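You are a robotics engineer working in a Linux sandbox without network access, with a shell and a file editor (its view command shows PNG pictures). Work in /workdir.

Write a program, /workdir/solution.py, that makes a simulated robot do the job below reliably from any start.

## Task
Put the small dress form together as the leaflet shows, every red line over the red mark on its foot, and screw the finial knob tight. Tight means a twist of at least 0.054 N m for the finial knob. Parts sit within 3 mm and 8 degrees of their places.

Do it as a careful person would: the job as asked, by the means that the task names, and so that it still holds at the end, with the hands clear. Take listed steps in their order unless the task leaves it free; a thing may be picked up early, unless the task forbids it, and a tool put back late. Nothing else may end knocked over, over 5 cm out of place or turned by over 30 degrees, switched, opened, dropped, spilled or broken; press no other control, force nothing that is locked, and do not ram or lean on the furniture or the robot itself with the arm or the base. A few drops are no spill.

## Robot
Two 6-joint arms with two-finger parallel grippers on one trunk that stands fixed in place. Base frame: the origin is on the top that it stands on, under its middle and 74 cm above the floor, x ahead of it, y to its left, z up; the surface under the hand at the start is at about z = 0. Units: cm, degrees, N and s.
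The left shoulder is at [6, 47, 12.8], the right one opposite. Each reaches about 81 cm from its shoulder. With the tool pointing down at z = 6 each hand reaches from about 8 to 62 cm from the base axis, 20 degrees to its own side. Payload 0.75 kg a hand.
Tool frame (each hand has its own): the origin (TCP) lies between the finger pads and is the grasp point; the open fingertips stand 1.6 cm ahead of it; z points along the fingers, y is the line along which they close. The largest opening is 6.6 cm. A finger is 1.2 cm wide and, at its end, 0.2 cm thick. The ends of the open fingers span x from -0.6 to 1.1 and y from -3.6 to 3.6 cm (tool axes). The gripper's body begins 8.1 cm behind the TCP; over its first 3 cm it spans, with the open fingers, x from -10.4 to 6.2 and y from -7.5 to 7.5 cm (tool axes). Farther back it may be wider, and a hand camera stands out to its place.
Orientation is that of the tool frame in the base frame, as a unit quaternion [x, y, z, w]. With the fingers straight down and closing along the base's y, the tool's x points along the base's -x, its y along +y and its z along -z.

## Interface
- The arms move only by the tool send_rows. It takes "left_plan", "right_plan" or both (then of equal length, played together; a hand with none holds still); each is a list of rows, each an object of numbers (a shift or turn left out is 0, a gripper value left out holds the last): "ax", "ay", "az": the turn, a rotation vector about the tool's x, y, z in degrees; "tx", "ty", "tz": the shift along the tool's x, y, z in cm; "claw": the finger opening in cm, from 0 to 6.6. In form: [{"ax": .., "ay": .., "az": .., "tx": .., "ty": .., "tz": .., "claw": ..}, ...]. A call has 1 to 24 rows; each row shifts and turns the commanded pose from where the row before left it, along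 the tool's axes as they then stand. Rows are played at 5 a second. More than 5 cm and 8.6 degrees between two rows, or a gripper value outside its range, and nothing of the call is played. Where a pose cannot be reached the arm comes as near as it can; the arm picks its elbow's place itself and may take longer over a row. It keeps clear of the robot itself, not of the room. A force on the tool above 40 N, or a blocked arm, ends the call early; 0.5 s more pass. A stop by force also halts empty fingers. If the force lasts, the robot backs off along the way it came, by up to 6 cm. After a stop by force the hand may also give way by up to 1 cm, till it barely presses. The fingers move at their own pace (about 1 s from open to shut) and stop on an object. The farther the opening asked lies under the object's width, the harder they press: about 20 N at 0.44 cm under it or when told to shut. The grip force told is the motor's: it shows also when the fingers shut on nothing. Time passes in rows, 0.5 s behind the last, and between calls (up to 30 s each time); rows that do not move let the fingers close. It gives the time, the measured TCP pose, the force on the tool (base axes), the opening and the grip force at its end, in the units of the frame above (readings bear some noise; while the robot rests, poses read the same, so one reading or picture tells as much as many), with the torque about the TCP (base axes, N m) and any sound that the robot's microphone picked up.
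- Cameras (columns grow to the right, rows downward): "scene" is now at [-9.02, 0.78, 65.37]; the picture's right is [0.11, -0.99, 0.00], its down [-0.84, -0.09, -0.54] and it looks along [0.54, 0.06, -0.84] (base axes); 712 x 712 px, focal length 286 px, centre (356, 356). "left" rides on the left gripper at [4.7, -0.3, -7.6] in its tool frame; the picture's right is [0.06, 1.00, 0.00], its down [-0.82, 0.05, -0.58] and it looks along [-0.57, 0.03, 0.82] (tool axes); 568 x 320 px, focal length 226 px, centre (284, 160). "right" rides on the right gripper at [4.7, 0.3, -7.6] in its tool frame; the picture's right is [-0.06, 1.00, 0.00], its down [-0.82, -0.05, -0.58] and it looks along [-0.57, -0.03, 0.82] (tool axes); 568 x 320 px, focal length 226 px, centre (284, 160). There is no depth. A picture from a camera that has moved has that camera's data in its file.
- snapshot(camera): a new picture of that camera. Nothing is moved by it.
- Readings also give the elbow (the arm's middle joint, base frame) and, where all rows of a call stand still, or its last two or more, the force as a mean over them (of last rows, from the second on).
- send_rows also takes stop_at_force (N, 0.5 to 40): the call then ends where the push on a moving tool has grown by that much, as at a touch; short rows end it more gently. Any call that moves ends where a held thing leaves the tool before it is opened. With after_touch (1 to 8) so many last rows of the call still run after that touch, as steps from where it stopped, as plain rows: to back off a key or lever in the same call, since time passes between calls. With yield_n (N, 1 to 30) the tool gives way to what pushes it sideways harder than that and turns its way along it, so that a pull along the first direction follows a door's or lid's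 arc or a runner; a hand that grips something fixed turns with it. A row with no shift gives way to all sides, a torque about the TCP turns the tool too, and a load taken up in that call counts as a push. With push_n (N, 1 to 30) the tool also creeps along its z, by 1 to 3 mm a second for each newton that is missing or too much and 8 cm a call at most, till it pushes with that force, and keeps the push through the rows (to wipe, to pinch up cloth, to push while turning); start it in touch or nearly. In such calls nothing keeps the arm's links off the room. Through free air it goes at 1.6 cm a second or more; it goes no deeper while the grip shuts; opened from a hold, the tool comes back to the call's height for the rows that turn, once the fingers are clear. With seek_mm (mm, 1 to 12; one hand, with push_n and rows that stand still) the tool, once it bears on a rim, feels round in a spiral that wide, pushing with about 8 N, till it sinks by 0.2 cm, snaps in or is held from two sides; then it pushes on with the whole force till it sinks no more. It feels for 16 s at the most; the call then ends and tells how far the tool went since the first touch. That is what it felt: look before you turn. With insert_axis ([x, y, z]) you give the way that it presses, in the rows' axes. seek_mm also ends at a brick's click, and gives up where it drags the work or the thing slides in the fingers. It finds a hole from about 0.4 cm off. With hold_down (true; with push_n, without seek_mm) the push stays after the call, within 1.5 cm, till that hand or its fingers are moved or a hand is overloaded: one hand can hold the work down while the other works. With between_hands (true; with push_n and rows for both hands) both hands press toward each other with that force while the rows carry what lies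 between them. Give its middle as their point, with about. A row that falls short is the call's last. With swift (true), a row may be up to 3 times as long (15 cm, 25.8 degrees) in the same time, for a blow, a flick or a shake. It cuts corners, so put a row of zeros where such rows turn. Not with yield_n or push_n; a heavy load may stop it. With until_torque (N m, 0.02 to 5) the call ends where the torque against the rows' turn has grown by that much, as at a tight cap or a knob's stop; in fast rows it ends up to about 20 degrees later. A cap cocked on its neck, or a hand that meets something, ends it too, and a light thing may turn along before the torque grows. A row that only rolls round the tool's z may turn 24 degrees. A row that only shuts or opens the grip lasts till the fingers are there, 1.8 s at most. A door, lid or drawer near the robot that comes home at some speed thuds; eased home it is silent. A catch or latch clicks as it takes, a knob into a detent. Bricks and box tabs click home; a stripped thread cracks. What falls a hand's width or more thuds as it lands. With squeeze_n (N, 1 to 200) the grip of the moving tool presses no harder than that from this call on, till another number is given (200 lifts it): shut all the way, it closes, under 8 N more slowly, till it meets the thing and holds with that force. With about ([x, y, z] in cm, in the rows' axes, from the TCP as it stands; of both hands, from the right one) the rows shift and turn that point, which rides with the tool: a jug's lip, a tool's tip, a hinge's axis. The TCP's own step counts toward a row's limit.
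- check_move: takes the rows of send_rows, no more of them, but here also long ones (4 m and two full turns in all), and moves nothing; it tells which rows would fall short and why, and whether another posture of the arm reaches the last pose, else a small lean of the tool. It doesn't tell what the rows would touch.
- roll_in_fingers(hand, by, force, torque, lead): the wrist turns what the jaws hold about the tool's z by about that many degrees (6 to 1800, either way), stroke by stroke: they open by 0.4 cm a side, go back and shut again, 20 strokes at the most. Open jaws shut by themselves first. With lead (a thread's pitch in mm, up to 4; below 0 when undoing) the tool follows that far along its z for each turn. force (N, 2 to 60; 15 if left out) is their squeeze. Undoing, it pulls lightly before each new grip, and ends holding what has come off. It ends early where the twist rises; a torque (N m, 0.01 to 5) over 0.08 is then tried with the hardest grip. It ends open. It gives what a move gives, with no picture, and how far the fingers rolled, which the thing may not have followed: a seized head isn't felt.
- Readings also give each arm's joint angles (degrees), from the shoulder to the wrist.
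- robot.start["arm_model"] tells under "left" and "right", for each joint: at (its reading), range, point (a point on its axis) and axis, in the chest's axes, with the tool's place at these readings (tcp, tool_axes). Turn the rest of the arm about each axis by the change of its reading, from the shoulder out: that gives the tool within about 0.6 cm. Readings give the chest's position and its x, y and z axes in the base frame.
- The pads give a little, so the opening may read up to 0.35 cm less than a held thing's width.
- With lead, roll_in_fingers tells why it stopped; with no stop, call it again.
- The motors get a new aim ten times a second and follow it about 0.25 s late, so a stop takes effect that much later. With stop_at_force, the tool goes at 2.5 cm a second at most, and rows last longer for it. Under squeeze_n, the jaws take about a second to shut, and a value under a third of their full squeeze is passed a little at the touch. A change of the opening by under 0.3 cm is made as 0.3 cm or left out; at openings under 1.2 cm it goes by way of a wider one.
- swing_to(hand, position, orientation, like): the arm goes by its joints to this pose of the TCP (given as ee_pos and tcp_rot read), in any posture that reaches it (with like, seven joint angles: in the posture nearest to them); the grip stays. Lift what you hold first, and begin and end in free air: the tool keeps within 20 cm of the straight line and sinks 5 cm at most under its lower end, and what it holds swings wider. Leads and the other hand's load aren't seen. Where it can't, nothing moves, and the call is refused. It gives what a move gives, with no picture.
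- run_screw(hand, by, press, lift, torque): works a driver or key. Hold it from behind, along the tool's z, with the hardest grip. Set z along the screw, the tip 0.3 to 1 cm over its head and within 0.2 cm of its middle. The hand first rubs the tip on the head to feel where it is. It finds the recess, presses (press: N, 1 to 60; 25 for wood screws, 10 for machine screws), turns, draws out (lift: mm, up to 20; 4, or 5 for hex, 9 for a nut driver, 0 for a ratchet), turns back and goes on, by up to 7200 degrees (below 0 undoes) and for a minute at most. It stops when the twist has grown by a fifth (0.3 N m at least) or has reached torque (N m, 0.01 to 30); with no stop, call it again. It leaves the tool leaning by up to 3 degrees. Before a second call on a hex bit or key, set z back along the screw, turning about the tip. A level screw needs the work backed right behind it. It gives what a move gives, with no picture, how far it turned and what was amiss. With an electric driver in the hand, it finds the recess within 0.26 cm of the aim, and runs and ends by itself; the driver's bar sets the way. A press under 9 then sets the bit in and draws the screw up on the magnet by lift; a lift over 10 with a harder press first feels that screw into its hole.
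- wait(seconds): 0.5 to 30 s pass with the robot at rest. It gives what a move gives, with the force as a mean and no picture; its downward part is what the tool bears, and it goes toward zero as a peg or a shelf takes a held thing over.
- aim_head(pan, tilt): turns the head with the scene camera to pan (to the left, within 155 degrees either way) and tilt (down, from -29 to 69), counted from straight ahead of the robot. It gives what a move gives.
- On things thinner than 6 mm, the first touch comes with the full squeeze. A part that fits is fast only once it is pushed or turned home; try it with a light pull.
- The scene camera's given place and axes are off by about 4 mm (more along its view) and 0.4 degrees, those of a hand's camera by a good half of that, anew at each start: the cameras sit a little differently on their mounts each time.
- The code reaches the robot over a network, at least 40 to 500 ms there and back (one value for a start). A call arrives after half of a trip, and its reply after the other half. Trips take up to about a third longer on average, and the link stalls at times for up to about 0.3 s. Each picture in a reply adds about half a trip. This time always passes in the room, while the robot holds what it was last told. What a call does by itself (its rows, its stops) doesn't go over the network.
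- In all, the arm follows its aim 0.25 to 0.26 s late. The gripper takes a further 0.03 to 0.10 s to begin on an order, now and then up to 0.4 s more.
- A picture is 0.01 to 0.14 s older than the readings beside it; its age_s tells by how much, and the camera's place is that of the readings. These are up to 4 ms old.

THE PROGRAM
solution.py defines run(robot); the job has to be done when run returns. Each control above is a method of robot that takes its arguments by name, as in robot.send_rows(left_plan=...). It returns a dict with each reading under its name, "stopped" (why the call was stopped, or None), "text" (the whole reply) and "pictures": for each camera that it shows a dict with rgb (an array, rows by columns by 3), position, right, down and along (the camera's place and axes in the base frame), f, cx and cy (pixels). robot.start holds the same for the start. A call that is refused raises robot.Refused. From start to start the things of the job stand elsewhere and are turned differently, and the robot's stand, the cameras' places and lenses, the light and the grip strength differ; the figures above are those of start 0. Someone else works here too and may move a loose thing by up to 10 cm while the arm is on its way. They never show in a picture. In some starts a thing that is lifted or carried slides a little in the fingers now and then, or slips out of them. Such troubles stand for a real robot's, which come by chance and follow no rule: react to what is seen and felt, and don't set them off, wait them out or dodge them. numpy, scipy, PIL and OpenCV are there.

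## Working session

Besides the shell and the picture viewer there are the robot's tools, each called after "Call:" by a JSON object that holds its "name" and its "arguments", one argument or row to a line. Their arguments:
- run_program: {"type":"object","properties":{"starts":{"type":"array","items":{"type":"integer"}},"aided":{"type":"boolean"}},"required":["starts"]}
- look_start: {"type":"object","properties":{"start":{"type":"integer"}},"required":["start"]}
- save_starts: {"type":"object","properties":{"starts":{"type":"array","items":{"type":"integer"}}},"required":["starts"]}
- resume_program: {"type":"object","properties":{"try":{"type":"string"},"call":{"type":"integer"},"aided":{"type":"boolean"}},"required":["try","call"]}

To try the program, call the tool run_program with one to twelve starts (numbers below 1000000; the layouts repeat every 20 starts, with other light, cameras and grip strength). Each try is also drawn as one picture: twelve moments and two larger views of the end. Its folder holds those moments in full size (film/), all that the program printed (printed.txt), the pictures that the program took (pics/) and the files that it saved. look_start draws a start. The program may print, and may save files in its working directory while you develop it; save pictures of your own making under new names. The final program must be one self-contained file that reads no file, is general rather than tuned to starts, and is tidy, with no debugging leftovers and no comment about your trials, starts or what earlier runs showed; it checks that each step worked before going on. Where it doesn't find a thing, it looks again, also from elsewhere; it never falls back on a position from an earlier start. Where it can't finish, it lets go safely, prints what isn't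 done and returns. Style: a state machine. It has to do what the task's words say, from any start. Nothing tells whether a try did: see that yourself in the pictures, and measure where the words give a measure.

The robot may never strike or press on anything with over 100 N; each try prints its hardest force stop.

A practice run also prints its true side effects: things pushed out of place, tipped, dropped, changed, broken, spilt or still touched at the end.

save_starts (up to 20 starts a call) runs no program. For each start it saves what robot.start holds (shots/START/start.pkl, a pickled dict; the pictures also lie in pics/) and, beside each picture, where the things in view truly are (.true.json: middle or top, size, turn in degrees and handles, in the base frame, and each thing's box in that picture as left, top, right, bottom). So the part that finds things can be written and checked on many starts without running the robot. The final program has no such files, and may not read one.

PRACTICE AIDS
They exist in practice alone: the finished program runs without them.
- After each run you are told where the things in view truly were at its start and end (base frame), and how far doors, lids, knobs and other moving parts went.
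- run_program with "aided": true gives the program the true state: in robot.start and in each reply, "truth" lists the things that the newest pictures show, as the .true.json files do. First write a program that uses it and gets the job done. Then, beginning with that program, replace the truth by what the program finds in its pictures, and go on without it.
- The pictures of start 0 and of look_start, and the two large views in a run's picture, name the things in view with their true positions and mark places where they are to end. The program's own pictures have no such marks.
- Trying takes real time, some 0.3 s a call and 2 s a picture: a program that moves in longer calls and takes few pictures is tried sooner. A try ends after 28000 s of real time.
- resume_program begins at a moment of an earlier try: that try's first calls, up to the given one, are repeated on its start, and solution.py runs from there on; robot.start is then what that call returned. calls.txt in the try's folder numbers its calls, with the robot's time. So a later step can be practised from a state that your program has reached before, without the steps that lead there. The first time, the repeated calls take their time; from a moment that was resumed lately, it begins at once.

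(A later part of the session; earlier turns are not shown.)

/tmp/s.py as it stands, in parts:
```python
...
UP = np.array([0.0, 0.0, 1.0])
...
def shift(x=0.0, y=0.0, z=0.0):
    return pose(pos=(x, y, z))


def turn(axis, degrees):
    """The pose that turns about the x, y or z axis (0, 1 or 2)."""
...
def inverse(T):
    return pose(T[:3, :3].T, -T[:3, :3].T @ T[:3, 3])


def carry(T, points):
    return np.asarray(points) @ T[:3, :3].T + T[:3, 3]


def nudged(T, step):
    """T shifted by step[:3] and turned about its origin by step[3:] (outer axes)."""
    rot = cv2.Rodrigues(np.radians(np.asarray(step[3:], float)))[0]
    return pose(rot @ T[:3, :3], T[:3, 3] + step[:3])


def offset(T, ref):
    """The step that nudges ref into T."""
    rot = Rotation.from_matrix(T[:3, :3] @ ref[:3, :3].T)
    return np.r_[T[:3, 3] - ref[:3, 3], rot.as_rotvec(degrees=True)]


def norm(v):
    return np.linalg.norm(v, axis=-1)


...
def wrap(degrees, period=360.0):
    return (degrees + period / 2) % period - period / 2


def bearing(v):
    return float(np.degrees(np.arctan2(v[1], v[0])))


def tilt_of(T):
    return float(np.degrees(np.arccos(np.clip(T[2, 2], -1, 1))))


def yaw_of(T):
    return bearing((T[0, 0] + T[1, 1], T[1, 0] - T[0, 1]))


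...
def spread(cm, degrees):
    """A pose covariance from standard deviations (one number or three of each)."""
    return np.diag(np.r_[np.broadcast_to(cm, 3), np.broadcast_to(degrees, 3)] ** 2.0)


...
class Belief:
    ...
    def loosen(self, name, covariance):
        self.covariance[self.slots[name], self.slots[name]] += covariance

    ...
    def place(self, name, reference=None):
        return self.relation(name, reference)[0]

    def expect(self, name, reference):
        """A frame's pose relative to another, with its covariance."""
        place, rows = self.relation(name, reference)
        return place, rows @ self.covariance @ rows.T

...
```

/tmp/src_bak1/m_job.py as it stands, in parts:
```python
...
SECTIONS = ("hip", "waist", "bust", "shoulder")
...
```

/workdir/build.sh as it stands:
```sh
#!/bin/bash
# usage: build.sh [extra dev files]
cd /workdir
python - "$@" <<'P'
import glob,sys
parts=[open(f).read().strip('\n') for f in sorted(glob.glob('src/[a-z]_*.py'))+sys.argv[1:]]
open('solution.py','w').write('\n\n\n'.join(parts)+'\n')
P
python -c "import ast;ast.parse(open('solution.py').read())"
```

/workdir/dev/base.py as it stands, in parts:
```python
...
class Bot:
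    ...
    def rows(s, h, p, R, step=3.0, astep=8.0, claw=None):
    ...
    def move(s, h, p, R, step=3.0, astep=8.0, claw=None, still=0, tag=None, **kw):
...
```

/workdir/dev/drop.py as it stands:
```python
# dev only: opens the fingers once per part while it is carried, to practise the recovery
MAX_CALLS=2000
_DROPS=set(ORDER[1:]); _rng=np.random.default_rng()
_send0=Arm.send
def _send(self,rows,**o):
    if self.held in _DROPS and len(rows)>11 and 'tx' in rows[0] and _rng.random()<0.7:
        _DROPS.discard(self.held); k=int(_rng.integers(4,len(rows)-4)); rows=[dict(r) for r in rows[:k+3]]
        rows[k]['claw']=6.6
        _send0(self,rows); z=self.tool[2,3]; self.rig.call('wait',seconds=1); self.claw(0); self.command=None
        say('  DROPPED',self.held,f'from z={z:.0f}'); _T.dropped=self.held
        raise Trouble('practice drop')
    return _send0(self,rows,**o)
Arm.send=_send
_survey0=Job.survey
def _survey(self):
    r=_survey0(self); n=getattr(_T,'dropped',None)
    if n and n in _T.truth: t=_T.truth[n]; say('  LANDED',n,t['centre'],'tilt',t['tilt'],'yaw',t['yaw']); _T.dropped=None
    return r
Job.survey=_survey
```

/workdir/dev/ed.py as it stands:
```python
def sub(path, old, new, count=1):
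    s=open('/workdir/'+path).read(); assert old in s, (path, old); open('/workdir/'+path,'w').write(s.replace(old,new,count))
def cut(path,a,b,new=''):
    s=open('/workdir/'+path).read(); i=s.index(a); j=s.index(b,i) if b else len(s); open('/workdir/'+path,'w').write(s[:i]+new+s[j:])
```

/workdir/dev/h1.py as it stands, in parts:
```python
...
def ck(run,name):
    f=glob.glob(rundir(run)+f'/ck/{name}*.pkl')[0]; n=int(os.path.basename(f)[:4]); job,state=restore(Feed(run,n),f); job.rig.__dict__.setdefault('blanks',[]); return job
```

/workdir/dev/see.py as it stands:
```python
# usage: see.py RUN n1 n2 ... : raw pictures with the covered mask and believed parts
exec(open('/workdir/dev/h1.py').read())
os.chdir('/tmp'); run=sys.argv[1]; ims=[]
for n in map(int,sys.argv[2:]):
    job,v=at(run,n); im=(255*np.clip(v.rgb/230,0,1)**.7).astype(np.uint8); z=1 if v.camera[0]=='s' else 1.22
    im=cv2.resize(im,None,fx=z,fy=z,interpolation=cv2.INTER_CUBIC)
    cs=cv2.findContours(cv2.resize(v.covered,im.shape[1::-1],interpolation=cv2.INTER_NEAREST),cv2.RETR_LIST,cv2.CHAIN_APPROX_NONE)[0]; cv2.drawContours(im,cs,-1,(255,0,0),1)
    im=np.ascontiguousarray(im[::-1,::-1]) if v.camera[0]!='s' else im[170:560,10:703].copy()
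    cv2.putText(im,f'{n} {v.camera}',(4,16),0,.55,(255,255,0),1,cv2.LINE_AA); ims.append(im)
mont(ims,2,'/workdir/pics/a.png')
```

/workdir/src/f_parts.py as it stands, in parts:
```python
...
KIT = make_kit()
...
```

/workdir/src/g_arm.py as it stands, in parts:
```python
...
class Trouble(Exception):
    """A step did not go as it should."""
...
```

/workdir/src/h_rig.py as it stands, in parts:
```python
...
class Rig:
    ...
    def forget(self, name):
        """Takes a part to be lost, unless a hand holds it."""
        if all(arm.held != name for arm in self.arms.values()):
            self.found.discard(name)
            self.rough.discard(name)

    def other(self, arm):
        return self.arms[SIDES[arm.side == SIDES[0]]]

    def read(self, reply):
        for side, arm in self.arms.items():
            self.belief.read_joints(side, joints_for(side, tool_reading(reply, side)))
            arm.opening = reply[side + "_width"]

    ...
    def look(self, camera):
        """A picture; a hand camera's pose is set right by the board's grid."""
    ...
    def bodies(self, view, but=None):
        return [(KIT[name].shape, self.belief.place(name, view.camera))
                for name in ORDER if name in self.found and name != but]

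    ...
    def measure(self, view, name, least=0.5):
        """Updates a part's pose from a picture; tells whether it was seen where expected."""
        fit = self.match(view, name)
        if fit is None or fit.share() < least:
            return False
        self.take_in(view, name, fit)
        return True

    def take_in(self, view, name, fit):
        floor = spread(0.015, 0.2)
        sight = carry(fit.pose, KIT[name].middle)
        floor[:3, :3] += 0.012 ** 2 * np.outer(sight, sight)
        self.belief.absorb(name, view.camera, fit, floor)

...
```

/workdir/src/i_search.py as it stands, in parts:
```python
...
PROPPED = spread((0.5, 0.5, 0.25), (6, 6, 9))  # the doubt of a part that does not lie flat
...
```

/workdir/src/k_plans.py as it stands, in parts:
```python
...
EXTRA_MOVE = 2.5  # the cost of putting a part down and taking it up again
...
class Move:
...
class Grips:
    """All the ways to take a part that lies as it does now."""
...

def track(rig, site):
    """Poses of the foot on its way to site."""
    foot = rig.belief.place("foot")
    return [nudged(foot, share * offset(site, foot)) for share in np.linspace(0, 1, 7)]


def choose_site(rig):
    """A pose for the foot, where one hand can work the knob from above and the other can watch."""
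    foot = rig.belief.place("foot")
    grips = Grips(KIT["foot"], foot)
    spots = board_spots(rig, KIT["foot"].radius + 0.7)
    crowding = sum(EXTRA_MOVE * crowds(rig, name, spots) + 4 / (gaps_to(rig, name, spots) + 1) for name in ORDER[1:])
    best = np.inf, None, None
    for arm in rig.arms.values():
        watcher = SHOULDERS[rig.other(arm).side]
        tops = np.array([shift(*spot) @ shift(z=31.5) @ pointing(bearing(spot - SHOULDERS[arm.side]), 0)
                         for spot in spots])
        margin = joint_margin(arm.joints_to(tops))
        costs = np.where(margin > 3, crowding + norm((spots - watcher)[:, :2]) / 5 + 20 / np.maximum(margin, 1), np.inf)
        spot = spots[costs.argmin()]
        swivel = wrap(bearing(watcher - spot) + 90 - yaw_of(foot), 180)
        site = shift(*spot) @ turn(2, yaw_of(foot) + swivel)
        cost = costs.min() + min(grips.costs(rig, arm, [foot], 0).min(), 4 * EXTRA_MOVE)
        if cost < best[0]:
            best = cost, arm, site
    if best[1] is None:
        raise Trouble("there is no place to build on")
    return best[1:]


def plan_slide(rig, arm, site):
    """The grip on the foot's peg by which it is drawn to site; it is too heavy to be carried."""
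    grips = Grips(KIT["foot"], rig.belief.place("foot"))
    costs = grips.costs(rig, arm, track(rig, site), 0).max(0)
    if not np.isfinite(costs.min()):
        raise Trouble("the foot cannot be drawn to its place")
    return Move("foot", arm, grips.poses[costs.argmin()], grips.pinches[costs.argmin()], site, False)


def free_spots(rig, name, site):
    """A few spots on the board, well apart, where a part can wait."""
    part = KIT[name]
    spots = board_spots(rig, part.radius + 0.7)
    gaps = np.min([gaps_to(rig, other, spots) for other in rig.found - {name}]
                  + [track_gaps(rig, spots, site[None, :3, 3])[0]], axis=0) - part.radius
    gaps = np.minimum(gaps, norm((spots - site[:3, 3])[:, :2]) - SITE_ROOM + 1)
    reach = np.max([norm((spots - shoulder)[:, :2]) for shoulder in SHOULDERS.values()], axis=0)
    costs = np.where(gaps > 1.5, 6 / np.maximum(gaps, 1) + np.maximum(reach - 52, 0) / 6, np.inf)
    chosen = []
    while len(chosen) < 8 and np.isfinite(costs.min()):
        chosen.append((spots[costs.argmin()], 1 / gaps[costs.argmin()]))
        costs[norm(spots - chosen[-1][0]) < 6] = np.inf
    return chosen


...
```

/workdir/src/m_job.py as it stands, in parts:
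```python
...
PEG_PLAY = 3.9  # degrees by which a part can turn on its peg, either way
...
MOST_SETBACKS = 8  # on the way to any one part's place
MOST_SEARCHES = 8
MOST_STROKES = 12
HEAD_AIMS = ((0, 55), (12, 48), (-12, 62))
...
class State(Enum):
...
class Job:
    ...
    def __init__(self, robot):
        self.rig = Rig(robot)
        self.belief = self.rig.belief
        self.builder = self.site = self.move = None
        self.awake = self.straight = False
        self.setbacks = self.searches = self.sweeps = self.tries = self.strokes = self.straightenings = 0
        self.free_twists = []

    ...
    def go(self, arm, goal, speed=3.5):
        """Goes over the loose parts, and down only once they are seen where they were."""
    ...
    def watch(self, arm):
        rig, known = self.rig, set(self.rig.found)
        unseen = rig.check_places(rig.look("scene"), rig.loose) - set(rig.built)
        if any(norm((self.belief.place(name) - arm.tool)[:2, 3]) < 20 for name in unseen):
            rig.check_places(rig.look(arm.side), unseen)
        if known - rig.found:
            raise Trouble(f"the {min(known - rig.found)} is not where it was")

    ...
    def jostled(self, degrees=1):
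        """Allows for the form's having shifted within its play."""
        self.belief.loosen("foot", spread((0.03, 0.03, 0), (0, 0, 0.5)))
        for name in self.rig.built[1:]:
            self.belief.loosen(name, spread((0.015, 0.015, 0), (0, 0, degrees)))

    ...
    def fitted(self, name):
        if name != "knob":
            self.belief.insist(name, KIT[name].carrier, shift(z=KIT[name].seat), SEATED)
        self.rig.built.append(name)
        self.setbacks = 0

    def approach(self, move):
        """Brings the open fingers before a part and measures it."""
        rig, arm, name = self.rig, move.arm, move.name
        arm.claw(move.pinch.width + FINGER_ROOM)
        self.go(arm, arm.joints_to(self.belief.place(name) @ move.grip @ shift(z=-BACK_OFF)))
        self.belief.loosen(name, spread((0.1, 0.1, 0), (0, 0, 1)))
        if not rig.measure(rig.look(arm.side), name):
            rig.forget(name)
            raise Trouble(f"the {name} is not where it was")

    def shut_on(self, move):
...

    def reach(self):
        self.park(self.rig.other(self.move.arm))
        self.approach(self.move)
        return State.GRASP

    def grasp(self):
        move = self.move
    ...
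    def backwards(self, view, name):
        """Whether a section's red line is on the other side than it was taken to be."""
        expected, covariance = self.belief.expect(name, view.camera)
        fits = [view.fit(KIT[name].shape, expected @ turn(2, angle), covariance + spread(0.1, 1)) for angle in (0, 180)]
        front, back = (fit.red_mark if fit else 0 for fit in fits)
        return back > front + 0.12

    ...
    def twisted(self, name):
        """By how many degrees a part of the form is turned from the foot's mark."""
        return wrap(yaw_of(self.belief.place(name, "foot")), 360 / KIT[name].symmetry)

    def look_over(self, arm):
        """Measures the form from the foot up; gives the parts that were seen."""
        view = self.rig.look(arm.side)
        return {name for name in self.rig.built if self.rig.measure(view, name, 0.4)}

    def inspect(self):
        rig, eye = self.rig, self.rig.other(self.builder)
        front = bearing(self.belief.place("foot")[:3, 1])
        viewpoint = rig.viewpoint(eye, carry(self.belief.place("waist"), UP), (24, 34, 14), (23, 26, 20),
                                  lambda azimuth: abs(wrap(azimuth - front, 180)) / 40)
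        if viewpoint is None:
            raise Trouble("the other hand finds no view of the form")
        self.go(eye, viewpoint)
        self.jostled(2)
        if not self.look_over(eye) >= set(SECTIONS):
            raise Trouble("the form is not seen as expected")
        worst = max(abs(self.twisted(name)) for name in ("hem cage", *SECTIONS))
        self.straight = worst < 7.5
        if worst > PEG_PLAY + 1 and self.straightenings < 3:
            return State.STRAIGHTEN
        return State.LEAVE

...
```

```bash
cd /workdir; cat > /tmp/e4.py <<'E'
exec(open('/workdir/dev/ed.py').read())
p='src/k_plans.py'
cut(p,'def track(rig, site):','def choose_site(rig):','')
sub(p,'''    """A pose for the foot, where one hand can work the knob from above and the other can watch."""''',
      '''    """A pose for the foot, where one hand can work the knob from above and the other faces the red mark."""''')
sub(p,'''        swivel = wrap(bearing(watcher - spot) + 90 - yaw_of(foot), 180)
        site = shift(*spot) @ turn(2, yaw_of(foot) + swivel)
''','''        site = shift(*spot) @ turn(2, bearing(watcher - spot) + 90)
''')
cut(p,'def plan_slide(rig, arm, site):','def free_spots(','''def plan_slide(rig, arm, site):
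    """The grip on the foot's peg by which it is drawn to site, and turned as far as one grip allows."""
    foot = rig.belief.place("foot")
    grips, step = Grips(KIT["foot"], foot), offset(site, foot)
    for most in (150, 100, 50, 20):
        step[3:] *= most / max(norm(step[3:]), most)
        track = [nudged(foot, share * step) for share in np.linspace(0, 1, 9)]
        costs = grips.costs(rig, arm, track, 0).max(0)
        if costs.min() < (2 * EXTRA_MOVE if most > 50 else np.inf):
            return Move("foot", arm, grips.poses[costs.argmin()], grips.pinches[costs.argmin()], track[-1], False)
    raise Trouble("the foot cannot be drawn to its place")


''')
p='src/m_job.py'
sub(p,'''MOST_SEARCHES = 8
''','''MOST_MOVES = 25  # likewise
MOST_SEARCHES = 8
''')
sub(p,"self.setbacks = self.searches = self.sweeps = self.tries = self.strokes = self.straightenings = 0",
      "self.setbacks = self.moves = self.searches = self.sweeps = self.tries = self.strokes = self.straightenings = 0")
sub(p,'''        self.rig.built.append(name)
        self.setbacks = 0
''','''        self.rig.built.append(name)
        self.setbacks = self.moves = 0
''')
sub(p,'''    def reach(self):
''','''    def reach(self):
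        self.moves += 1
        if self.moves > MOST_MOVES:
            print(f"REACH: the {self.move.name} gets no nearer to its place")
            return State.LEAVE
''')
cut(p,'    def look_over(self, arm):','        if worst > PEG_PLAY + 1','''    def find_mark(self, view):
        """Measures how far the foot has turned on the board; tells whether its red mark is seen."""
        rig = self.rig
        expected, covariance = self.belief.expect("foot", view.camera)
        for angle in (0, -9, 9, -18, 18, -27, 27):
            fit = view.fit(KIT["foot"].shape, expected @ turn(2, angle), covariance, rig.bodies(view, "foot"))
            if fit and fit.red_mark > 0.12:
                self.belief.loosen("foot", spread(0, (0, 0, angle / 3)))
                rig.take_in(view, "foot", fit)
                return True
        return False

    def look_over(self, view):
        """Measures the form from the foot up; gives the parts that are seen."""
        return {name for name in self.rig.built if self.rig.measure(view, name, 0.4)}

    def inspect(self):
        rig, eye = self.rig, self.rig.other(self.builder)
        front = bearing(self.belief.place("foot")[:3, 1])
        viewpoint = rig.viewpoint(eye, carry(self.belief.place("waist"), UP), (24, 34, 14), (23, 26, 20),
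                                  lambda azimuth: abs(wrap(azimuth - front)) / 40)
        if viewpoint is None:
            raise Trouble("the other hand finds no view of the form")
        self.go(eye, viewpoint)
        self.jostled(2)
        view = rig.look(eye.side)
        mark_seen = self.find_mark(view)
        if not self.look_over(view) >= set(SECTIONS):
            raise Trouble("the form is not seen as expected")
        worst = max(abs(self.twisted(name)) for name in ("hem cage", *SECTIONS))
        self.straight = mark_seen and worst < 7.5 and not any(self.backwards(view, name) for name in SECTIONS)
''')
sub(p,"                self.look_over(eye)\n","                self.look_over(self.rig.look(eye.side))\n")
E
python /tmp/e4.py
cat > /tmp/t8.py <<'E'
exec(open('/workdir/dev/h1.py').read())
os.chdir('/tmp')
import re
for d in sorted(glob.glob('/workdir/runs/02[234]_*')):
    run=os.path.basename(d); txt=open(d+'/trace.txt').read()
    n=int(re.findall(r'\[(\d+) \d+s\] KNOWN',txt)[0]); job=ck(run,f'{n:04d}_CHOOSE'); rig=job.rig
    arm,site=choose_site(rig); foot=job.belief.place('foot'); out=[]
    try:
        for k in range(4):
            away=offset(job.belief.place('foot'),site)
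            if norm(away[:3])<1.2 and norm(away[3:])<20: break
            m=plan_slide(rig,arm,site); out.append(f'{offset(m.target,job.belief.place("foot"))[5]:.0f} (tilt {180-tilt_of(m.target@m.grip):.0f})')
            job.belief.values['foot']=inverse(job.belief.place('board'))@m.target
    except Trouble as t: out.append(str(t))
    print(run,arm.side,f'{offset(site,foot)[5]:.0f}',out)
E
python /tmp/t8.py
```

```text
022_start221 right -67 ['-67 (tilt 15)']
022_start223 right 179 ['150 (tilt 15)', '29 (tilt 0)']
022_start224 right 10 ['10 (tilt 30)']
022_start225 left 163 ['150 (tilt 0)']
022_start226 right 173 ['150 (tilt 15)', '23 (tilt 0)']
022_start227 right -66 ['-66 (tilt 15)']
022_start234 right -48 ['-48 (tilt 0)']
022_start236 right -88 ['-88 (tilt 0)']
023_start234 right -48 ['-48 (tilt 0)']
023_start240 left 74 ['74 (tilt 0)']
023_start242 left -131 ['-131 (tilt 15)']
023_start248 right -16 ['the foot cannot be drawn to its place']
023_start249 left 1 ['1 (tilt 0)']
023_start250 right -47 ['-47 (tilt 0)']
023_start251 right 10 ['10 (tilt 0)']
023_start252 right -79 ['-79 (tilt 0)']
024_start244 right 10 ['10 (tilt 30)']
024_start253 right -85 ['-85 (tilt 0)']
024_start254 right -48 ['-48 (tilt 0)']
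024_start255 right 7 ['7 (tilt 0)']
024_start257 left -10 ['-10 (tilt 0)']
024_start258 left -116 ['the foot cannot be drawn to its place']
024_start259 left 76 ['76 (tilt 0)']
024_start272 right -79 ['-79 (tilt 0)']
```

```bash
cd /workdir; ./build.sh dev/trace.py dev/x7.py
```

```text
(no output)
```

Call:
{"name": "run_program", "arguments": {
  "starts": [263,265,266,262,278,276],
  "aided": true
}}

```text
start 263: the program ran to its end; ended at 1135 s after 585 calls; force stops 0; side effects: none; picture: runs/025_start263/film.png
truly, at the start (base frame, cm): dress form foot middle [36.4, 2.1, 2.3], turned 23.0 degrees; turned column middle [22.2, -6.3, 4.8], turned 67.0 degrees; hem cage middle [20.7, 10.5, 2.8], turned -69.0 degrees; hip section middle [38.3, -11.4, 3.5], turned -90.0 degrees; waist section middle [33.5, 17.9, 3.2], turned -135.0 degrees; bust section middle [49.8, 2.4, 3.6], turned 123.0 degrees; shoulder section middle [29.0, -25.9, 3.2], turned -59.0 degrees; neck section middle [52.1, 31.2, 2.5], turned 109.0 degrees; finial knob middle [49.8, -24.8, 2.2], turned -2.0 degrees; dress form work board middle [37.4, 3.3, 0.5], turned -93.0 degrees; dress form leaflet middle [66.5, 6.0, 13.3], turned -90.0 degrees
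truly, at the end (base frame, cm): dress form foot middle [28.1, -12.9, 2.3], turned -161.0 degrees; turned column middle [28.1, -12.9, 6.4], turned -71.0 degrees; hem cage middle [28.2, -12.8, 7.0], turned -161.0 degrees; hip section middle [28.2, -13.0, 11.7], turned -162.0 degrees; waist section middle [28.2, -12.9, 15.4], turned -165.0 degrees; bust section middle [28.1, -12.5, 19.2], turned -164.0 degrees; shoulder section middle [28.1, -12.6, 23.0], turned -162.0 degrees; neck section middle [28.1, -12.8, 25.7], turned 15.0 degrees; finial knob middle [28.1, -12.8, 27.6], turned 107.0 degrees; dress form work board middle [37.4, 3.3, 0.5], turned -93.0 degrees
REACH: the hem cage is not where it was
Done: the form is put together and its knob is tight.
[585 1135s] built 9

start 265: the program ran to its end; ended at 1060 s after 553 calls; force stops 0; side effects: none; picture: runs/025_start265/film.png
truly, at the start (base frame, cm): dress form foot middle [36.0, 6.1, 2.3], turned 176.0 degrees; turned column middle [25.1, -8.6, 4.8], turned 69.0 degrees; hem cage middle [26.6, 18.5, 3.0], turned 164.0 degrees; hip section middle [49.5, -12.0, 3.5], turned -94.0 degrees; waist section middle [36.3, 41.4, 3.2], turned 66.0 degrees; bust section middle [43.5, 18.5, 3.6], turned 57.0 degrees; shoulder section middle [27.9, -25.3, 3.2], turned -8.0 degrees; neck section middle [51.5, 36.2, 2.5], turned 170.0 degrees; finial knob middle [36.5, -17.2, 2.2], turned -162.0 degrees; dress form work board middle [37.0, 8.5, 0.5], turned -89.0 degrees; dress form leaflet middle [65.3, 7.1, 13.3], turned -89.0 degrees
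truly, at the end (base frame, cm): dress form foot middle [27.2, 12.8, 2.3], turned -34.0 degrees; turned column middle [27.1, 12.8, 6.4], turned 144.0 degrees; hem cage middle [27.1, 12.8, 7.0], turned -32.0 degrees; hip section middle [27.2, 12.9, 11.7], turned -34.0 degrees; waist section middle [27.2, 12.9, 15.4], turned -34.0 degrees; bust section middle [26.9, 12.5, 19.2], turned -33.0 degrees; shoulder section middle [27.0, 12.7, 23.0], turned -33.0 degrees; neck section middle [27.1, 12.8, 25.7], turned 54.0 degrees; finial knob middle [27.1, 12.8, 27.6], turned 168.0 degrees; dress form work board middle [36.9, 8.5, 0.5], turned -89.0 degrees; dress form leaflet middle [65.3, 7.1, 13.3], turned -89.0 degrees
Done: the form is put together and its knob is tight.
[553 1060s] built 9

start 266: the program ran to its end; ended at 1162 s after 650 calls; force stops 0; side effects: none; picture: runs/025_start266/film.png
truly, at the start (base frame, cm): dress form foot middle [46.2, -6.3, 2.3], turned 27.0 degrees; turned column middle [22.6, 1.3, 4.8], turned -145.0 degrees; hem cage middle [22.3, 14.3, 3.0], turned -7.0 degrees; hip section middle [47.4, -22.3, 3.5], turned 85.0 degrees; waist section middle [44.2, 34.8, 3.2], turned -52.0 degrees; bust section middle [40.5, 8.9, 3.6], turned 87.0 degrees; shoulder section middle [22.3, -24.0, 3.2], turned 148.0 degrees; neck section middle [33.6, 35.2, 2.5], turned 112.0 degrees; finial knob middle [48.0, -38.2, 2.2], turned -51.0 degrees; dress form work board middle [36.6, -2.7, 0.5], turned -91.0 degrees; dress form leaflet middle [65.8, -6.4, 13.3], turned -91.0 degrees
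truly, at the end (base frame, cm): dress form foot middle [26.2, -11.8, 2.3], turned -162.0 degrees; turned column middle [26.3, -11.8, 6.4], turned -72.0 degrees; hem cage middle [26.2, -11.8, 7.0], turned -161.0 degrees; hip section middle [26.3, -11.9, 11.7], turned -161.0 degrees; waist section middle [26.3, -11.9, 15.4], turned -164.0 degrees; bust section middle [26.1, -11.5, 19.2], turned -163.0 degrees; shoulder section middle [26.1, -11.7, 23.0], turned -162.0 degrees; neck section middle [26.2, -11.8, 25.7], turned 108.0 degrees; finial knob middle [26.2, -11.8, 27.6], turned -31.0 degrees; dress form work board middle [36.6, -2.7, 0.5], turned -91.0 degrees; dress form leaflet middle [65.8, -6.4, 13.3], turned -91.0 degrees
REACH: the hem cage is not where it was
Done: the form is put together and its knob is tight.
[650 1162s] built 9

start 262: the program ran to its end; ended at 1204 s after 567 calls; force stops 0; side effects: none; picture: runs/025_start262/film.png
truly, at the start (base frame, cm): dress form foot middle [38.2, -1.1, 2.3], turned 111.0 degrees; turned column middle [24.0, -3.0, 4.8], turned 23.0 degrees; hem cage middle [22.2, -12.0, 3.0], turned -143.0 degrees; hip section middle [37.7, -15.7, 3.5], turned -174.0 degrees; waist section middle [55.4, 28.4, 2.9], turned -52.0 degrees; bust section middle [50.4, 14.6, 3.6], turned -10.0 degrees; shoulder section middle [29.0, -36.2, 3.2], turned 160.0 degrees; neck section middle [35.0, 21.8, 2.5], turned -107.0 degrees; finial knob middle [38.2, -29.8, 2.2], turned -101.0 degrees; dress form work board middle [37.8, -1.9, 0.5], turned -90.0 degrees; dress form leaflet middle [66.0, -1.4, 13.3], turned -89.0 degrees
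truly, at the end (base frame, cm): dress form foot middle [28.0, 11.2, 2.3], turned -21.0 degrees; turned column middle [28.0, 11.3, 6.4], turned -22.0 degrees; hem cage middle [28.0, 11.3, 7.0], turned -18.0 degrees; hip section middle [28.0, 11.4, 11.7], turned -21.0 degrees; waist section middle [28.0, 11.4, 15.4], turned -23.0 degrees; bust section middle [27.9, 11.0, 19.2], turned -22.0 degrees; shoulder section middle [27.9, 11.2, 23.0], turned -22.0 degrees; neck section middle [28.0, 11.4, 25.7], turned 154.0 degrees; finial knob middle [28.0, 11.4, 27.6], turned -130.0 degrees; dress form work board middle [37.8, -1.9, 0.5], turned -90.0 degrees
ALIGN: the left arm was stopped in row 14 (left hand): the held thing left the tool; the commanded pose is now
Done: the form is put together and its knob is tight.
[567 1204s] built 9

start 278: the program ran to its end; ended at 964 s after 540 calls; force stops 0; side effects: none; picture: runs/025_start278/film.png
truly, at the start (base frame, cm): dress form foot middle [41.4, -0.3, 2.3], turned 102.0 degrees; turned column middle [17.9, -18.6, 4.8], turned 114.0 degrees; hem cage middle [25.2, -1.5, 3.0], turned 116.0 degrees; hip section middle [39.3, -15.8, 3.5], turned -99.0 degrees; waist section middle [28.5, 32.4, 3.2], turned -80.0 degrees; bust section middle [34.9, 16.6, 3.6], turned -26.0 degrees; shoulder section middle [18.4, -27.6, 3.2], turned 103.0 degrees; neck section middle [27.5, 8.9, 2.5], turned -86.0 degrees; finial knob middle [29.8, -27.9, 2.2], turned 178.0 degrees; dress form work board middle [32.6, -4.2, 0.5], turned -88.0 degrees; dress form leaflet middle [61.5, 1.0, 13.3], turned -90.0 degrees
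truly, at the end (base frame, cm): dress form foot middle [22.1, 13.9, 2.3], turned -15.0 degrees; turned column middle [22.1, 13.9, 6.4], turned 166.0 degrees; hem cage middle [22.1, 13.9, 7.0], turned 167.0 degrees; hip section middle [22.1, 14.1, 11.7], turned -15.0 degrees; waist section middle [22.1, 14.0, 15.4], turned -19.0 degrees; bust section middle [22.0, 13.6, 19.2], turned -15.0 degrees; shoulder section middle [22.0, 13.8, 23.0], turned -15.0 degrees; neck section middle [22.1, 14.0, 25.7], turned -109.0 degrees; finial knob middle [22.1, 14.0, 27.6], turned 148.0 degrees; dress form work board middle [32.6, -4.1, 0.5], turned -88.0 degrees
Done: the form is put together and its knob is tight.
[540 964s] built 9

start 276: the program ran to its end; ended at 1078 s after 597 calls; force stops 0; side effects: none; picture: runs/025_start276/film.png
truly, at the start (base frame, cm): dress form foot middle [30.1, -4.4, 2.3], turned -75.0 degrees; turned column middle [21.2, -16.3, 4.8], turned 39.0 degrees; hem cage middle [22.8, 9.0, 3.0], turned 20.0 degrees; hip section middle [33.5, -17.1, 3.5], turned -148.0 degrees; waist section middle [30.8, 21.6, 3.2], turned 111.0 degrees; bust section middle [40.3, 13.5, 3.6], turned 72.0 degrees; shoulder section middle [27.7, -39.2, 3.2], turned -37.0 degrees; neck section middle [52.1, 28.3, 1.3], turned -103.0 degrees; finial knob middle [44.8, -30.1, 2.2], turned -51.0 degrees; dress form work board middle [32.8, -3.5, 0.5], turned -89.0 degrees; dress form leaflet middle [61.7, -3.4, 13.3], turned -90.0 degrees
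truly, at the end (base frame, cm): dress form foot middle [23.6, -7.9, 2.3], turned -165.0 degrees; turned column middle [23.6, -7.9, 6.4], turned 14.0 degrees; hem cage middle [23.6, -7.9, 7.0], turned -162.0 degrees; hip section middle [23.7, -8.0, 11.7], turned -165.0 degrees; waist section middle [23.6, -8.0, 15.4], turned -166.0 degrees; bust section middle [23.6, -7.6, 19.2], turned -166.0 degrees; shoulder section middle [23.6, -7.8, 23.0], turned -165.0 degrees; neck section middle [23.7, -8.0, 25.7], turned 12.0 degrees; finial knob middle [23.7, -8.0, 27.6], turned -41.0 degrees; dress form work board middle [32.8, -3.4, 0.5], turned -89.0 degrees; dress form leaflet middle [61.7, -3.4, 13.3], turned -90.0 degrees
GRASP: the fingers did not shut on the shoulder
Done: the form is put together and its knob is tight.
[597 1078s] built 9
```

```bash
cd /workdir; for r in 263 266; do grep -B5 -A14 'cage is not' runs/025_start$r/trace.txt | grep -v 'RECOVER ->\|CHECK_FORM\|SURVEY\| column \| foot ' | cut -c1-170; echo; done; grep -B8 -A22 'did not shut' runs/025_start276/trace.txt | grep -v 'RECOVER ->\|CHECK_FORM\|SURVEY\| bust ' | cut -c1-170
```

```text
[129 261s] CHOOSE -> REACH hem cage right way=0 fits=True from [21.43  9.93] tilt 14 to [ 28.09 -12.85] tilt 0 hand tilt 15/15 cpu 0.0
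  [138] r hem cage n=158 share=0.39 moved=[-0.15  0.37  0.42  1.85  0.53 -0.27]
REACH: the hem cage is not where it was
  [143] r hem cage n=184 share=0.07 moved=[-0.   -0.1  -0.08 -4.91 -0.44 -4.85]
  [145] r hem cage n=199 share=0.05 moved=[ 0.09 -0.06 -0.02 -0.38 -0.22  2.03]
[152 317s] CHOOSE -> EXAMINE  cpu 0.0
  [154] l close-up hem cage share 0.76 lead 0.85 red 0.00 tilt 14
[154 323s] EXAMINE -> CHOOSE  cpu 0.3
[154 323s] CHOOSE -> REACH hem cage right way=0 fits=True from [21.4   9.94] tilt 14 to [ 28.13 -12.87] tilt 0 hand tilt 15/15 cpu 0.0
  [161] r hem cage n=167 share=0.69 moved=[-0.16  0.49  0.39  0.46  0.01 -0.33]
[161 338s] REACH -> GRASP  cpu 0.7
  [164] r hem cage n=141 share=0.73 moved=[-0.02 -0.01  0.05  0.31 -0.01 -0.04]

  [121] l hem cage n=138 share=0.61 moved=[-0.02 -0.07 -0.05 -0.52  0.3  -0.52]
  [126] l hem cage n=154 share=0.63 moved=[-0.03  0.09  0.02  0.51  0.08  1.67]
[126 240s] SET_DOWN -> CHOOSE  cpu 0.7
[126 240s] CHOOSE -> REACH hem cage right way=0 fits=True from [31.48  2.3 ] tilt 0 to [ 26.13 -11.35] tilt 0 hand tilt 0/0 cpu 0.0
  [131] r hem cage n=135 share=0.01 moved=[ 0.06  0.01 -0.    0.01  0.   -0.72]
REACH: the hem cage is not where it was
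  [136] r hem cage n=187 share=0.05 moved=[ 0.11  0.04 -0.23 -4.87 -1.51  1.98]
  [138] r hem cage n=174 share=0.06 moved=[-0.11 -0.05 -0.26 -5.38  0.08 -1.3 ]
[145 287s] CHOOSE -> EXAMINE  cpu 0.0
  [147] l close-up hem cage share 0.69 lead 0.79 red 0.00 tilt 0
[147 292s] EXAMINE -> CHOOSE  cpu 0.3
[147 292s] CHOOSE -> REACH hem cage right way=0 fits=True from [27.91 11.13] tilt 0 to [ 26.16 -11.36] tilt 0 hand tilt 15/15 cpu 0.0
  [152] r hem cage n=104 share=0.79 moved=[ 0.01  0.11  0.01  0.11 -0.03 -0.32]
[152 306s] REACH -> GRASP  cpu 0.1
  [155] r hem cage n=104 share=0.81 moved=[-0.01 -0.01 -0.02 -0.06 -0.04 -0.02]

  [273] l waist n=134 share=0.80 moved=[-0.   -0.    0.01 -0.01 -0.06 -0.12]
  [273] l hip n=141 share=0.82 moved=[-0.01  0.02  0.01  0.06  0.03 -0.23]
[273 489s] CHOOSE -> REACH shoulder right way=0 fits=True from [ 27.35 -39.25] tilt 0 to [23.24 -8.05] tilt 0 hand tilt 0/0 cpu 0.0
  [278] r shoulder n=239 share=0.89 moved=[-0.04  0.    0.02  0.04  0.12  0.2 ]
[278 504s] REACH -> GRASP  cpu 0.1
  [281] r shoulder n=216 share=0.87 moved=[ 0.02 -0.   -0.01  0.07  0.06  0.06]
GRASP: the fingers did not shut on the shoulder
  [291] r shoulder n=152 share=0.24 moved=[ 0.22  0.11 -0.6  -1.65  2.65 11.65]
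  [293] r shoulder n=172 share=0.28 moved=[-0.04 -0.28 -0.3  -0.86  1.26  2.91]
[299 539s] CHOOSE -> EXAMINE  cpu 0.0
  [302] r close-up shoulder share 0.68 lead 0.40 red 0.00 tilt 0
[302 548s] EXAMINE -> CHOOSE  cpu 0.5
[302 548s] CHOOSE -> REACH shoulder right way=0 fits=True from [ 27.34 -39.2 ] tilt 0 to [23.16 -7.93] tilt 0 hand tilt 0/0 cpu 0.0
  [306] r shoulder n=240 share=0.89 moved=[ 0.01 -0.03  0.01  0.2  -0.06 -0.4 ]
[306 561s] REACH -> GRASP  cpu 0.1
  [308] r shoulder n=221 share=0.86 moved=[ 0.02 -0.    0.    0.1   0.    0.06]
  [316] r shoulder n=155 share=0.87 moved=[ 0.25 -0.09 -0.04  0.08 -0.17 -0.28]
[316 577s] GRASP -> ALIGN shoulder w=1.1 inhand [ 0.06 -0.    0.19] cpu 0.2
  [321] r shoulder n=147 share=0.79 moved=[-0.02 -0.02 -0.02 -0.24  0.37  0.19]
  [322] l waist n=130 share=0.79 moved=[ 0.04 -0.06  0.    0.01 -0.04  0.08]
  [322] l shoulder n=139 share=0.80 moved=[ 0.08  0.01 -0.02 -0.05 -0.17  0.07]
  [325] r waist not in view
```

```bash
cd /workdir; python - <<'E'
import pickle,numpy as np
log=pickle.load(open('/workdir/runs/025_start276/log.pkl','rb'))
for i in range(279,292):
    c,k,r=log[i-1]; rows=k.get('right_plan')
    t=[x for x in r.get('truth',[]) if 'shoulder' in x['name']]
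    print(i,c,len(rows or []),rows[0] if rows and 'claw' in rows[0] else '',k.get('squeeze_n',''),r.get('right_ee_pos'),r.get('right_width'),r.get('right_finger_force'),r.get('clock'),t[0]['centre'] if t else '', r.get('stopped'))
E
python dev/see.py 025_start263 138 161
```

```text
279 send_rows 6   [27.08, -38.07, 7.07] 2.7 0.0 505.9 [27.7, -39.2, 3.2] None
280 send_rows 3   [27.27, -38.2, 7.08] 2.7 0.1 507.2 [27.7, -39.2, 3.2] None
281 snapshot 0   None None None None [27.7, -39.2, 3.2] None
282 send_rows 6   [27.37, -38.22, 5.82] 2.64 23.2 509.9 [27.7, -39.2, 3.2] None
283 send_rows 2 {'claw': 0.0} 200 [27.37, -38.22, 5.82] 2.64 23.6 511.0 [27.7, -39.2, 3.2] None
284 wait 0   [27.38, -38.22, 5.83] 2.64 23.3 512.7 [27.7, -39.2, 3.2] None
285 send_rows 2 {'claw': 4.140000000000001} 200 [27.35, -38.21, 5.77] 4.13 0.0 514.2 [27.7, -39.2, 3.2] None
286 send_rows 8   [27.28, -38.19, 9.07] 4.13 0.0 516.5 [27.7, -39.2, 3.2] None
287 send_rows 24   [38.79, -38.25, 24.52] 4.13 0.1 522.0 [27.7, -39.2, 3.2] None
288 send_rows 2   [38.89, -38.25, 24.74] 4.13 0.1 523.2 [27.7, -39.2, 3.2] None
289 send_rows 2 {'claw': 6.6} 200 [38.89, -38.25, 24.76] 6.6 0.1 524.6 [27.7, -39.2, 3.2] None
290 send_rows 18   [26.83, -18.4, 32.26] 6.6 0.0 529.0 [27.7, -39.2, 3.2] None
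291 snapshot 0   None None None None [27.7, -39.2, 3.2] None
```

View /workdir/pics/a.png

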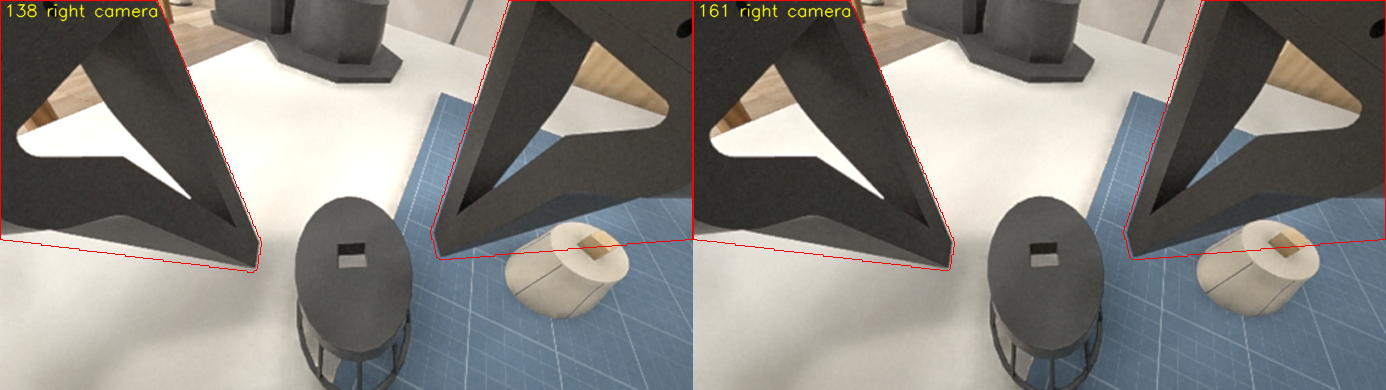

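```bash
cd /workdir; cat > /tmp/e5.py <<'E'
exec(open('/workdir/dev/ed.py').read())
p='src/m_job.py'
sub(p,'''        self.belief.loosen(name, spread((0.1, 0.1, 0), (0, 0, 1)))
        if not rig.measure(rig.look(arm.side), name):
            rig.forget(name)
            raise Trouble(f"the {name} is not where it was")
''','''        view = rig.look(arm.side)
        for doubt, least in ((spread((0.1, 0.1, 0), (0, 0, 1)), 0.5), (PROPPED / 2, 0.58)):
            self.belief.loosen(name, doubt)
            if rig.measure(view, name, least):
                return
        rig.forget(name)
        raise Trouble(f"the {name} is not where it was")
''')
E
python /tmp/e5.py; ./build.sh dev/trace.py dev/x7.py dev/drop.py
```

```text
(no output)
```

Call:
{"name": "run_program", "arguments": {
  "starts": [301,307,309,312],
  "aided": true
}}

```text
start 301: the program ran to its end; ended at 882 s after 408 calls; force stops 0; side effects: none; picture: runs/026_start301/film.png
truly, at the start (base frame, cm): dress form foot middle [40.4, -1.8, 2.3], turned -92.0 degrees; turned column middle [23.1, -11.9, 4.8], turned 68.0 degrees; hem cage middle [25.9, 0.6, 3.0], turned 36.0 degrees; hip section middle [48.7, -24.2, 3.5], turned 12.0 degrees; waist section middle [38.4, 33.9, 3.2], turned -168.0 degrees; bust section middle [47.4, 10.0, 3.6], turned 78.0 degrees; shoulder section middle [22.1, -26.2, 3.2], turned 44.0 degrees; neck section middle [36.9, 22.0, 2.5], turned 74.0 degrees; finial knob middle [40.7, -37.8, 2.2], turned 52.0 degrees; dress form work board middle [37.4, -1.7, 0.5], turned -92.0 degrees; dress form leaflet middle [66.5, -4.0, 13.3], turned -90.0 degrees
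truly, at the end (base frame, cm): dress form foot middle [31.0, -16.1, 2.3], turned -158.0 degrees; turned column middle [31.1, -16.1, 6.4], turned -67.0 degrees; hem cage middle [31.0, -16.1, 7.0], turned 24.0 degrees; hip section middle [54.2, -19.8, 3.2], turned -123.0 degrees; waist section middle [38.4, 33.9, 3.2], turned -168.0 degrees; bust section middle [47.4, 10.0, 3.6], turned 78.0 degrees; shoulder section middle [22.0, -26.2, 3.2], turned 44.0 degrees; neck section middle [36.9, 22.0, 2.5], turned 74.0 degrees; finial knob middle [40.7, -37.8, 2.2], turned 52.0 degrees; dress form work board middle [37.4, -1.7, 0.5], turned -92.0 degrees
REACH: the hip is not where it was
ALIGN: practice drop
ALIGN: practice drop
SURVEY: not found: hip
Not done: these parts are not fitted or not tight: hip, waist, bust, shoulder, neck, knob
[408 882s] built 3

start 307: the program ran to its end; ended at 1462 s after 842 calls; force stops 0; side effects: none; picture: runs/026_start307/film.png
truly, at the start (base frame, cm): dress form foot middle [40.6, 0.7, 2.3], turned -95.0 degrees; turned column middle [23.8, 3.1, 4.8], turned -174.0 degrees; hem cage middle [23.3, 13.3, 3.0], turned 135.0 degrees; hip section middle [45.8, -15.4, 3.5], turned 151.0 degrees; waist section middle [34.8, 34.2, 3.2], turned 157.0 degrees; bust section middle [43.5, 23.9, 3.6], turned -94.0 degrees; shoulder section middle [22.1, -25.9, 3.2], turned 21.0 degrees; neck section middle [44.3, 36.2, 2.5], turned 6.0 degrees; finial knob middle [49.1, -23.1, 2.2], turned 37.0 degrees; dress form work board middle [35.9, 2.4, 0.5], turned -90.0 degrees; dress form leaflet middle [64.7, 2.3, 13.3], turned -87.0 degrees
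truly, at the end (base frame, cm): dress form foot middle [26.4, -12.5, 2.3], turned -162.0 degrees; turned column middle [26.4, -12.5, 6.4], turned -160.0 degrees; hem cage middle [26.4, -12.5, 7.0], turned -157.0 degrees; hip section middle [26.5, -12.7, 11.7], turned -159.0 degrees; waist section middle [26.4, -12.6, 15.4], turned -163.0 degrees; bust section middle [26.3, -12.2, 19.2], turned -163.0 degrees; shoulder section middle [26.4, -12.4, 23.0], turned -162.0 degrees; neck section middle [26.4, -12.6, 25.7], turned 105.0 degrees; finial knob middle [26.4, -12.6, 27.6], turned 6.0 degrees; dress form work board middle [35.8, 2.3, 0.5], turned -90.0 degrees
SET_DOWN: practice drop
ALIGN: practice drop
SET_DOWN: practice drop
GRASP: the right arm was stopped in row 8 (right hand): the held thing left the tool; the commanded pose is no
ALIGN: practice drop
SET_DOWN: practice drop
ALIGN: practice drop
Done: the form is put together and its knob is tight.
[842 1462s] built 9

start 309: the program ran to its end; ended at 1660 s after 915 calls; force stops 0; side effects: none; picture: runs/026_start309/film.png
truly, at the start (base frame, cm): dress form foot middle [38.1, 1.7, 2.3], turned -20.0 degrees; turned column middle [29.2, -11.6, 4.8], turned -11.0 degrees; hem cage middle [23.1, 10.6, 3.0], turned 73.0 degrees; hip section middle [39.7, -14.8, 3.5], turned 152.0 degrees; waist section middle [32.6, 26.3, 3.2], turned 118.0 degrees; bust section middle [42.0, 14.4, 3.6], turned -9.0 degrees; shoulder section middle [22.5, -21.0, 3.2], turned 9.0 degrees; neck section middle [41.0, 25.8, 2.5], turned -53.0 degrees; finial knob middle [41.7, -28.3, 2.2], turned -48.0 degrees; dress form work board middle [37.7, 3.2, 0.5], turned -89.0 degrees; dress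 form leaflet middle [66.5, 6.0, 13.3], turned -90.0 degrees
truly, at the end (base frame, cm): dress form foot middle [27.9, 14.4, 2.3], turned -19.0 degrees; turned column middle [27.9, 14.5, 6.4], turned -19.0 degrees; hem cage middle [27.9, 14.5, 7.0], turned 162.0 degrees; hip section middle [27.9, 14.6, 11.7], turned -20.0 degrees; waist section middle [27.9, 14.6, 15.4], turned -21.0 degrees; bust section middle [27.8, 14.2, 19.2], turned -18.0 degrees; shoulder section middle [27.8, 14.4, 23.0], turned -20.0 degrees; neck section middle [27.9, 14.5, 25.7], turned 156.0 degrees; finial knob middle [27.9, 14.5, 27.6], turned -36.0 degrees; dress form work board middle [37.7, 3.3, 0.5], turned -89.0 degrees
SET_DOWN: practice drop
ALIGN: practice drop
ALIGN: practice drop
GRASP: the left arm was stopped in row 6 (left hand): the held thing left the tool; the commanded pose is now 
ALIGN: practice drop
ALIGN: practice drop
SET_DOWN: practice drop
Done: the form is put together and its knob is tight.
[915 1660s] built 9

start 312: the program ran to its end; ended at 1383 s after 794 calls; force stops 0; side effects: none; picture: runs/026_start312/film.png
truly, at the start (base frame, cm): dress form foot middle [45.6, -10.6, 2.3], turned -82.0 degrees; turned column middle [29.4, 0.0, 4.8], turned -154.0 degrees; hem cage middle [30.6, 11.9, 3.0], turned 66.0 degrees; hip section middle [51.4, 7.3, 3.5], turned 88.0 degrees; waist section middle [51.3, 34.6, 3.2], turned 180.0 degrees; bust section middle [48.9, 21.1, 3.6], turned 16.0 degrees; shoulder section middle [32.0, -27.2, 3.2], turned -146.0 degrees; neck section middle [35.7, 33.7, 2.5], turned -19.0 degrees; finial knob middle [48.3, -28.4, 2.2], turned -170.0 degrees; dress form work board middle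 [37.2, 5.4, 0.5], turned -89.0 degrees; dress form leaflet middle [66.5, 6.0, 13.3], turned -90.0 degrees
truly, at the end (base frame, cm): dress form foot middle [27.0, -14.4, 2.3], turned -161.0 degrees; turned column middle [27.0, -14.4, 6.4], turned -71.0 degrees; hem cage middle [27.0, -14.4, 7.0], turned 21.0 degrees; hip section middle [27.0, -14.5, 11.7], turned -161.0 degrees; waist section middle [27.0, -14.5, 15.4], turned -163.0 degrees; bust section middle [26.9, -14.1, 19.2], turned -162.0 degrees; shoulder section middle [26.9, -14.2, 23.0], turned -162.0 degrees; neck section middle [27.0, -14.4, 25.7], turned 14.0 degrees; finial knob middle [27.0, -14.4, 27.6], turned 72.0 degrees; dress form work board middle [37.2, 5.4, 0.5], turned -89.0 degrees
ALIGN: practice drop
SET_DOWN: practice drop
SET_DOWN: practice drop
SET_DOWN: practice drop
GRASP: the right arm was stopped in row 6 (right hand): the held thing left the tool; the commanded pose is no
SET_DOWN: practice drop
ALIGN: practice drop
Done: the form is put together and its knob is tight.
[794 1383s] built 9
```

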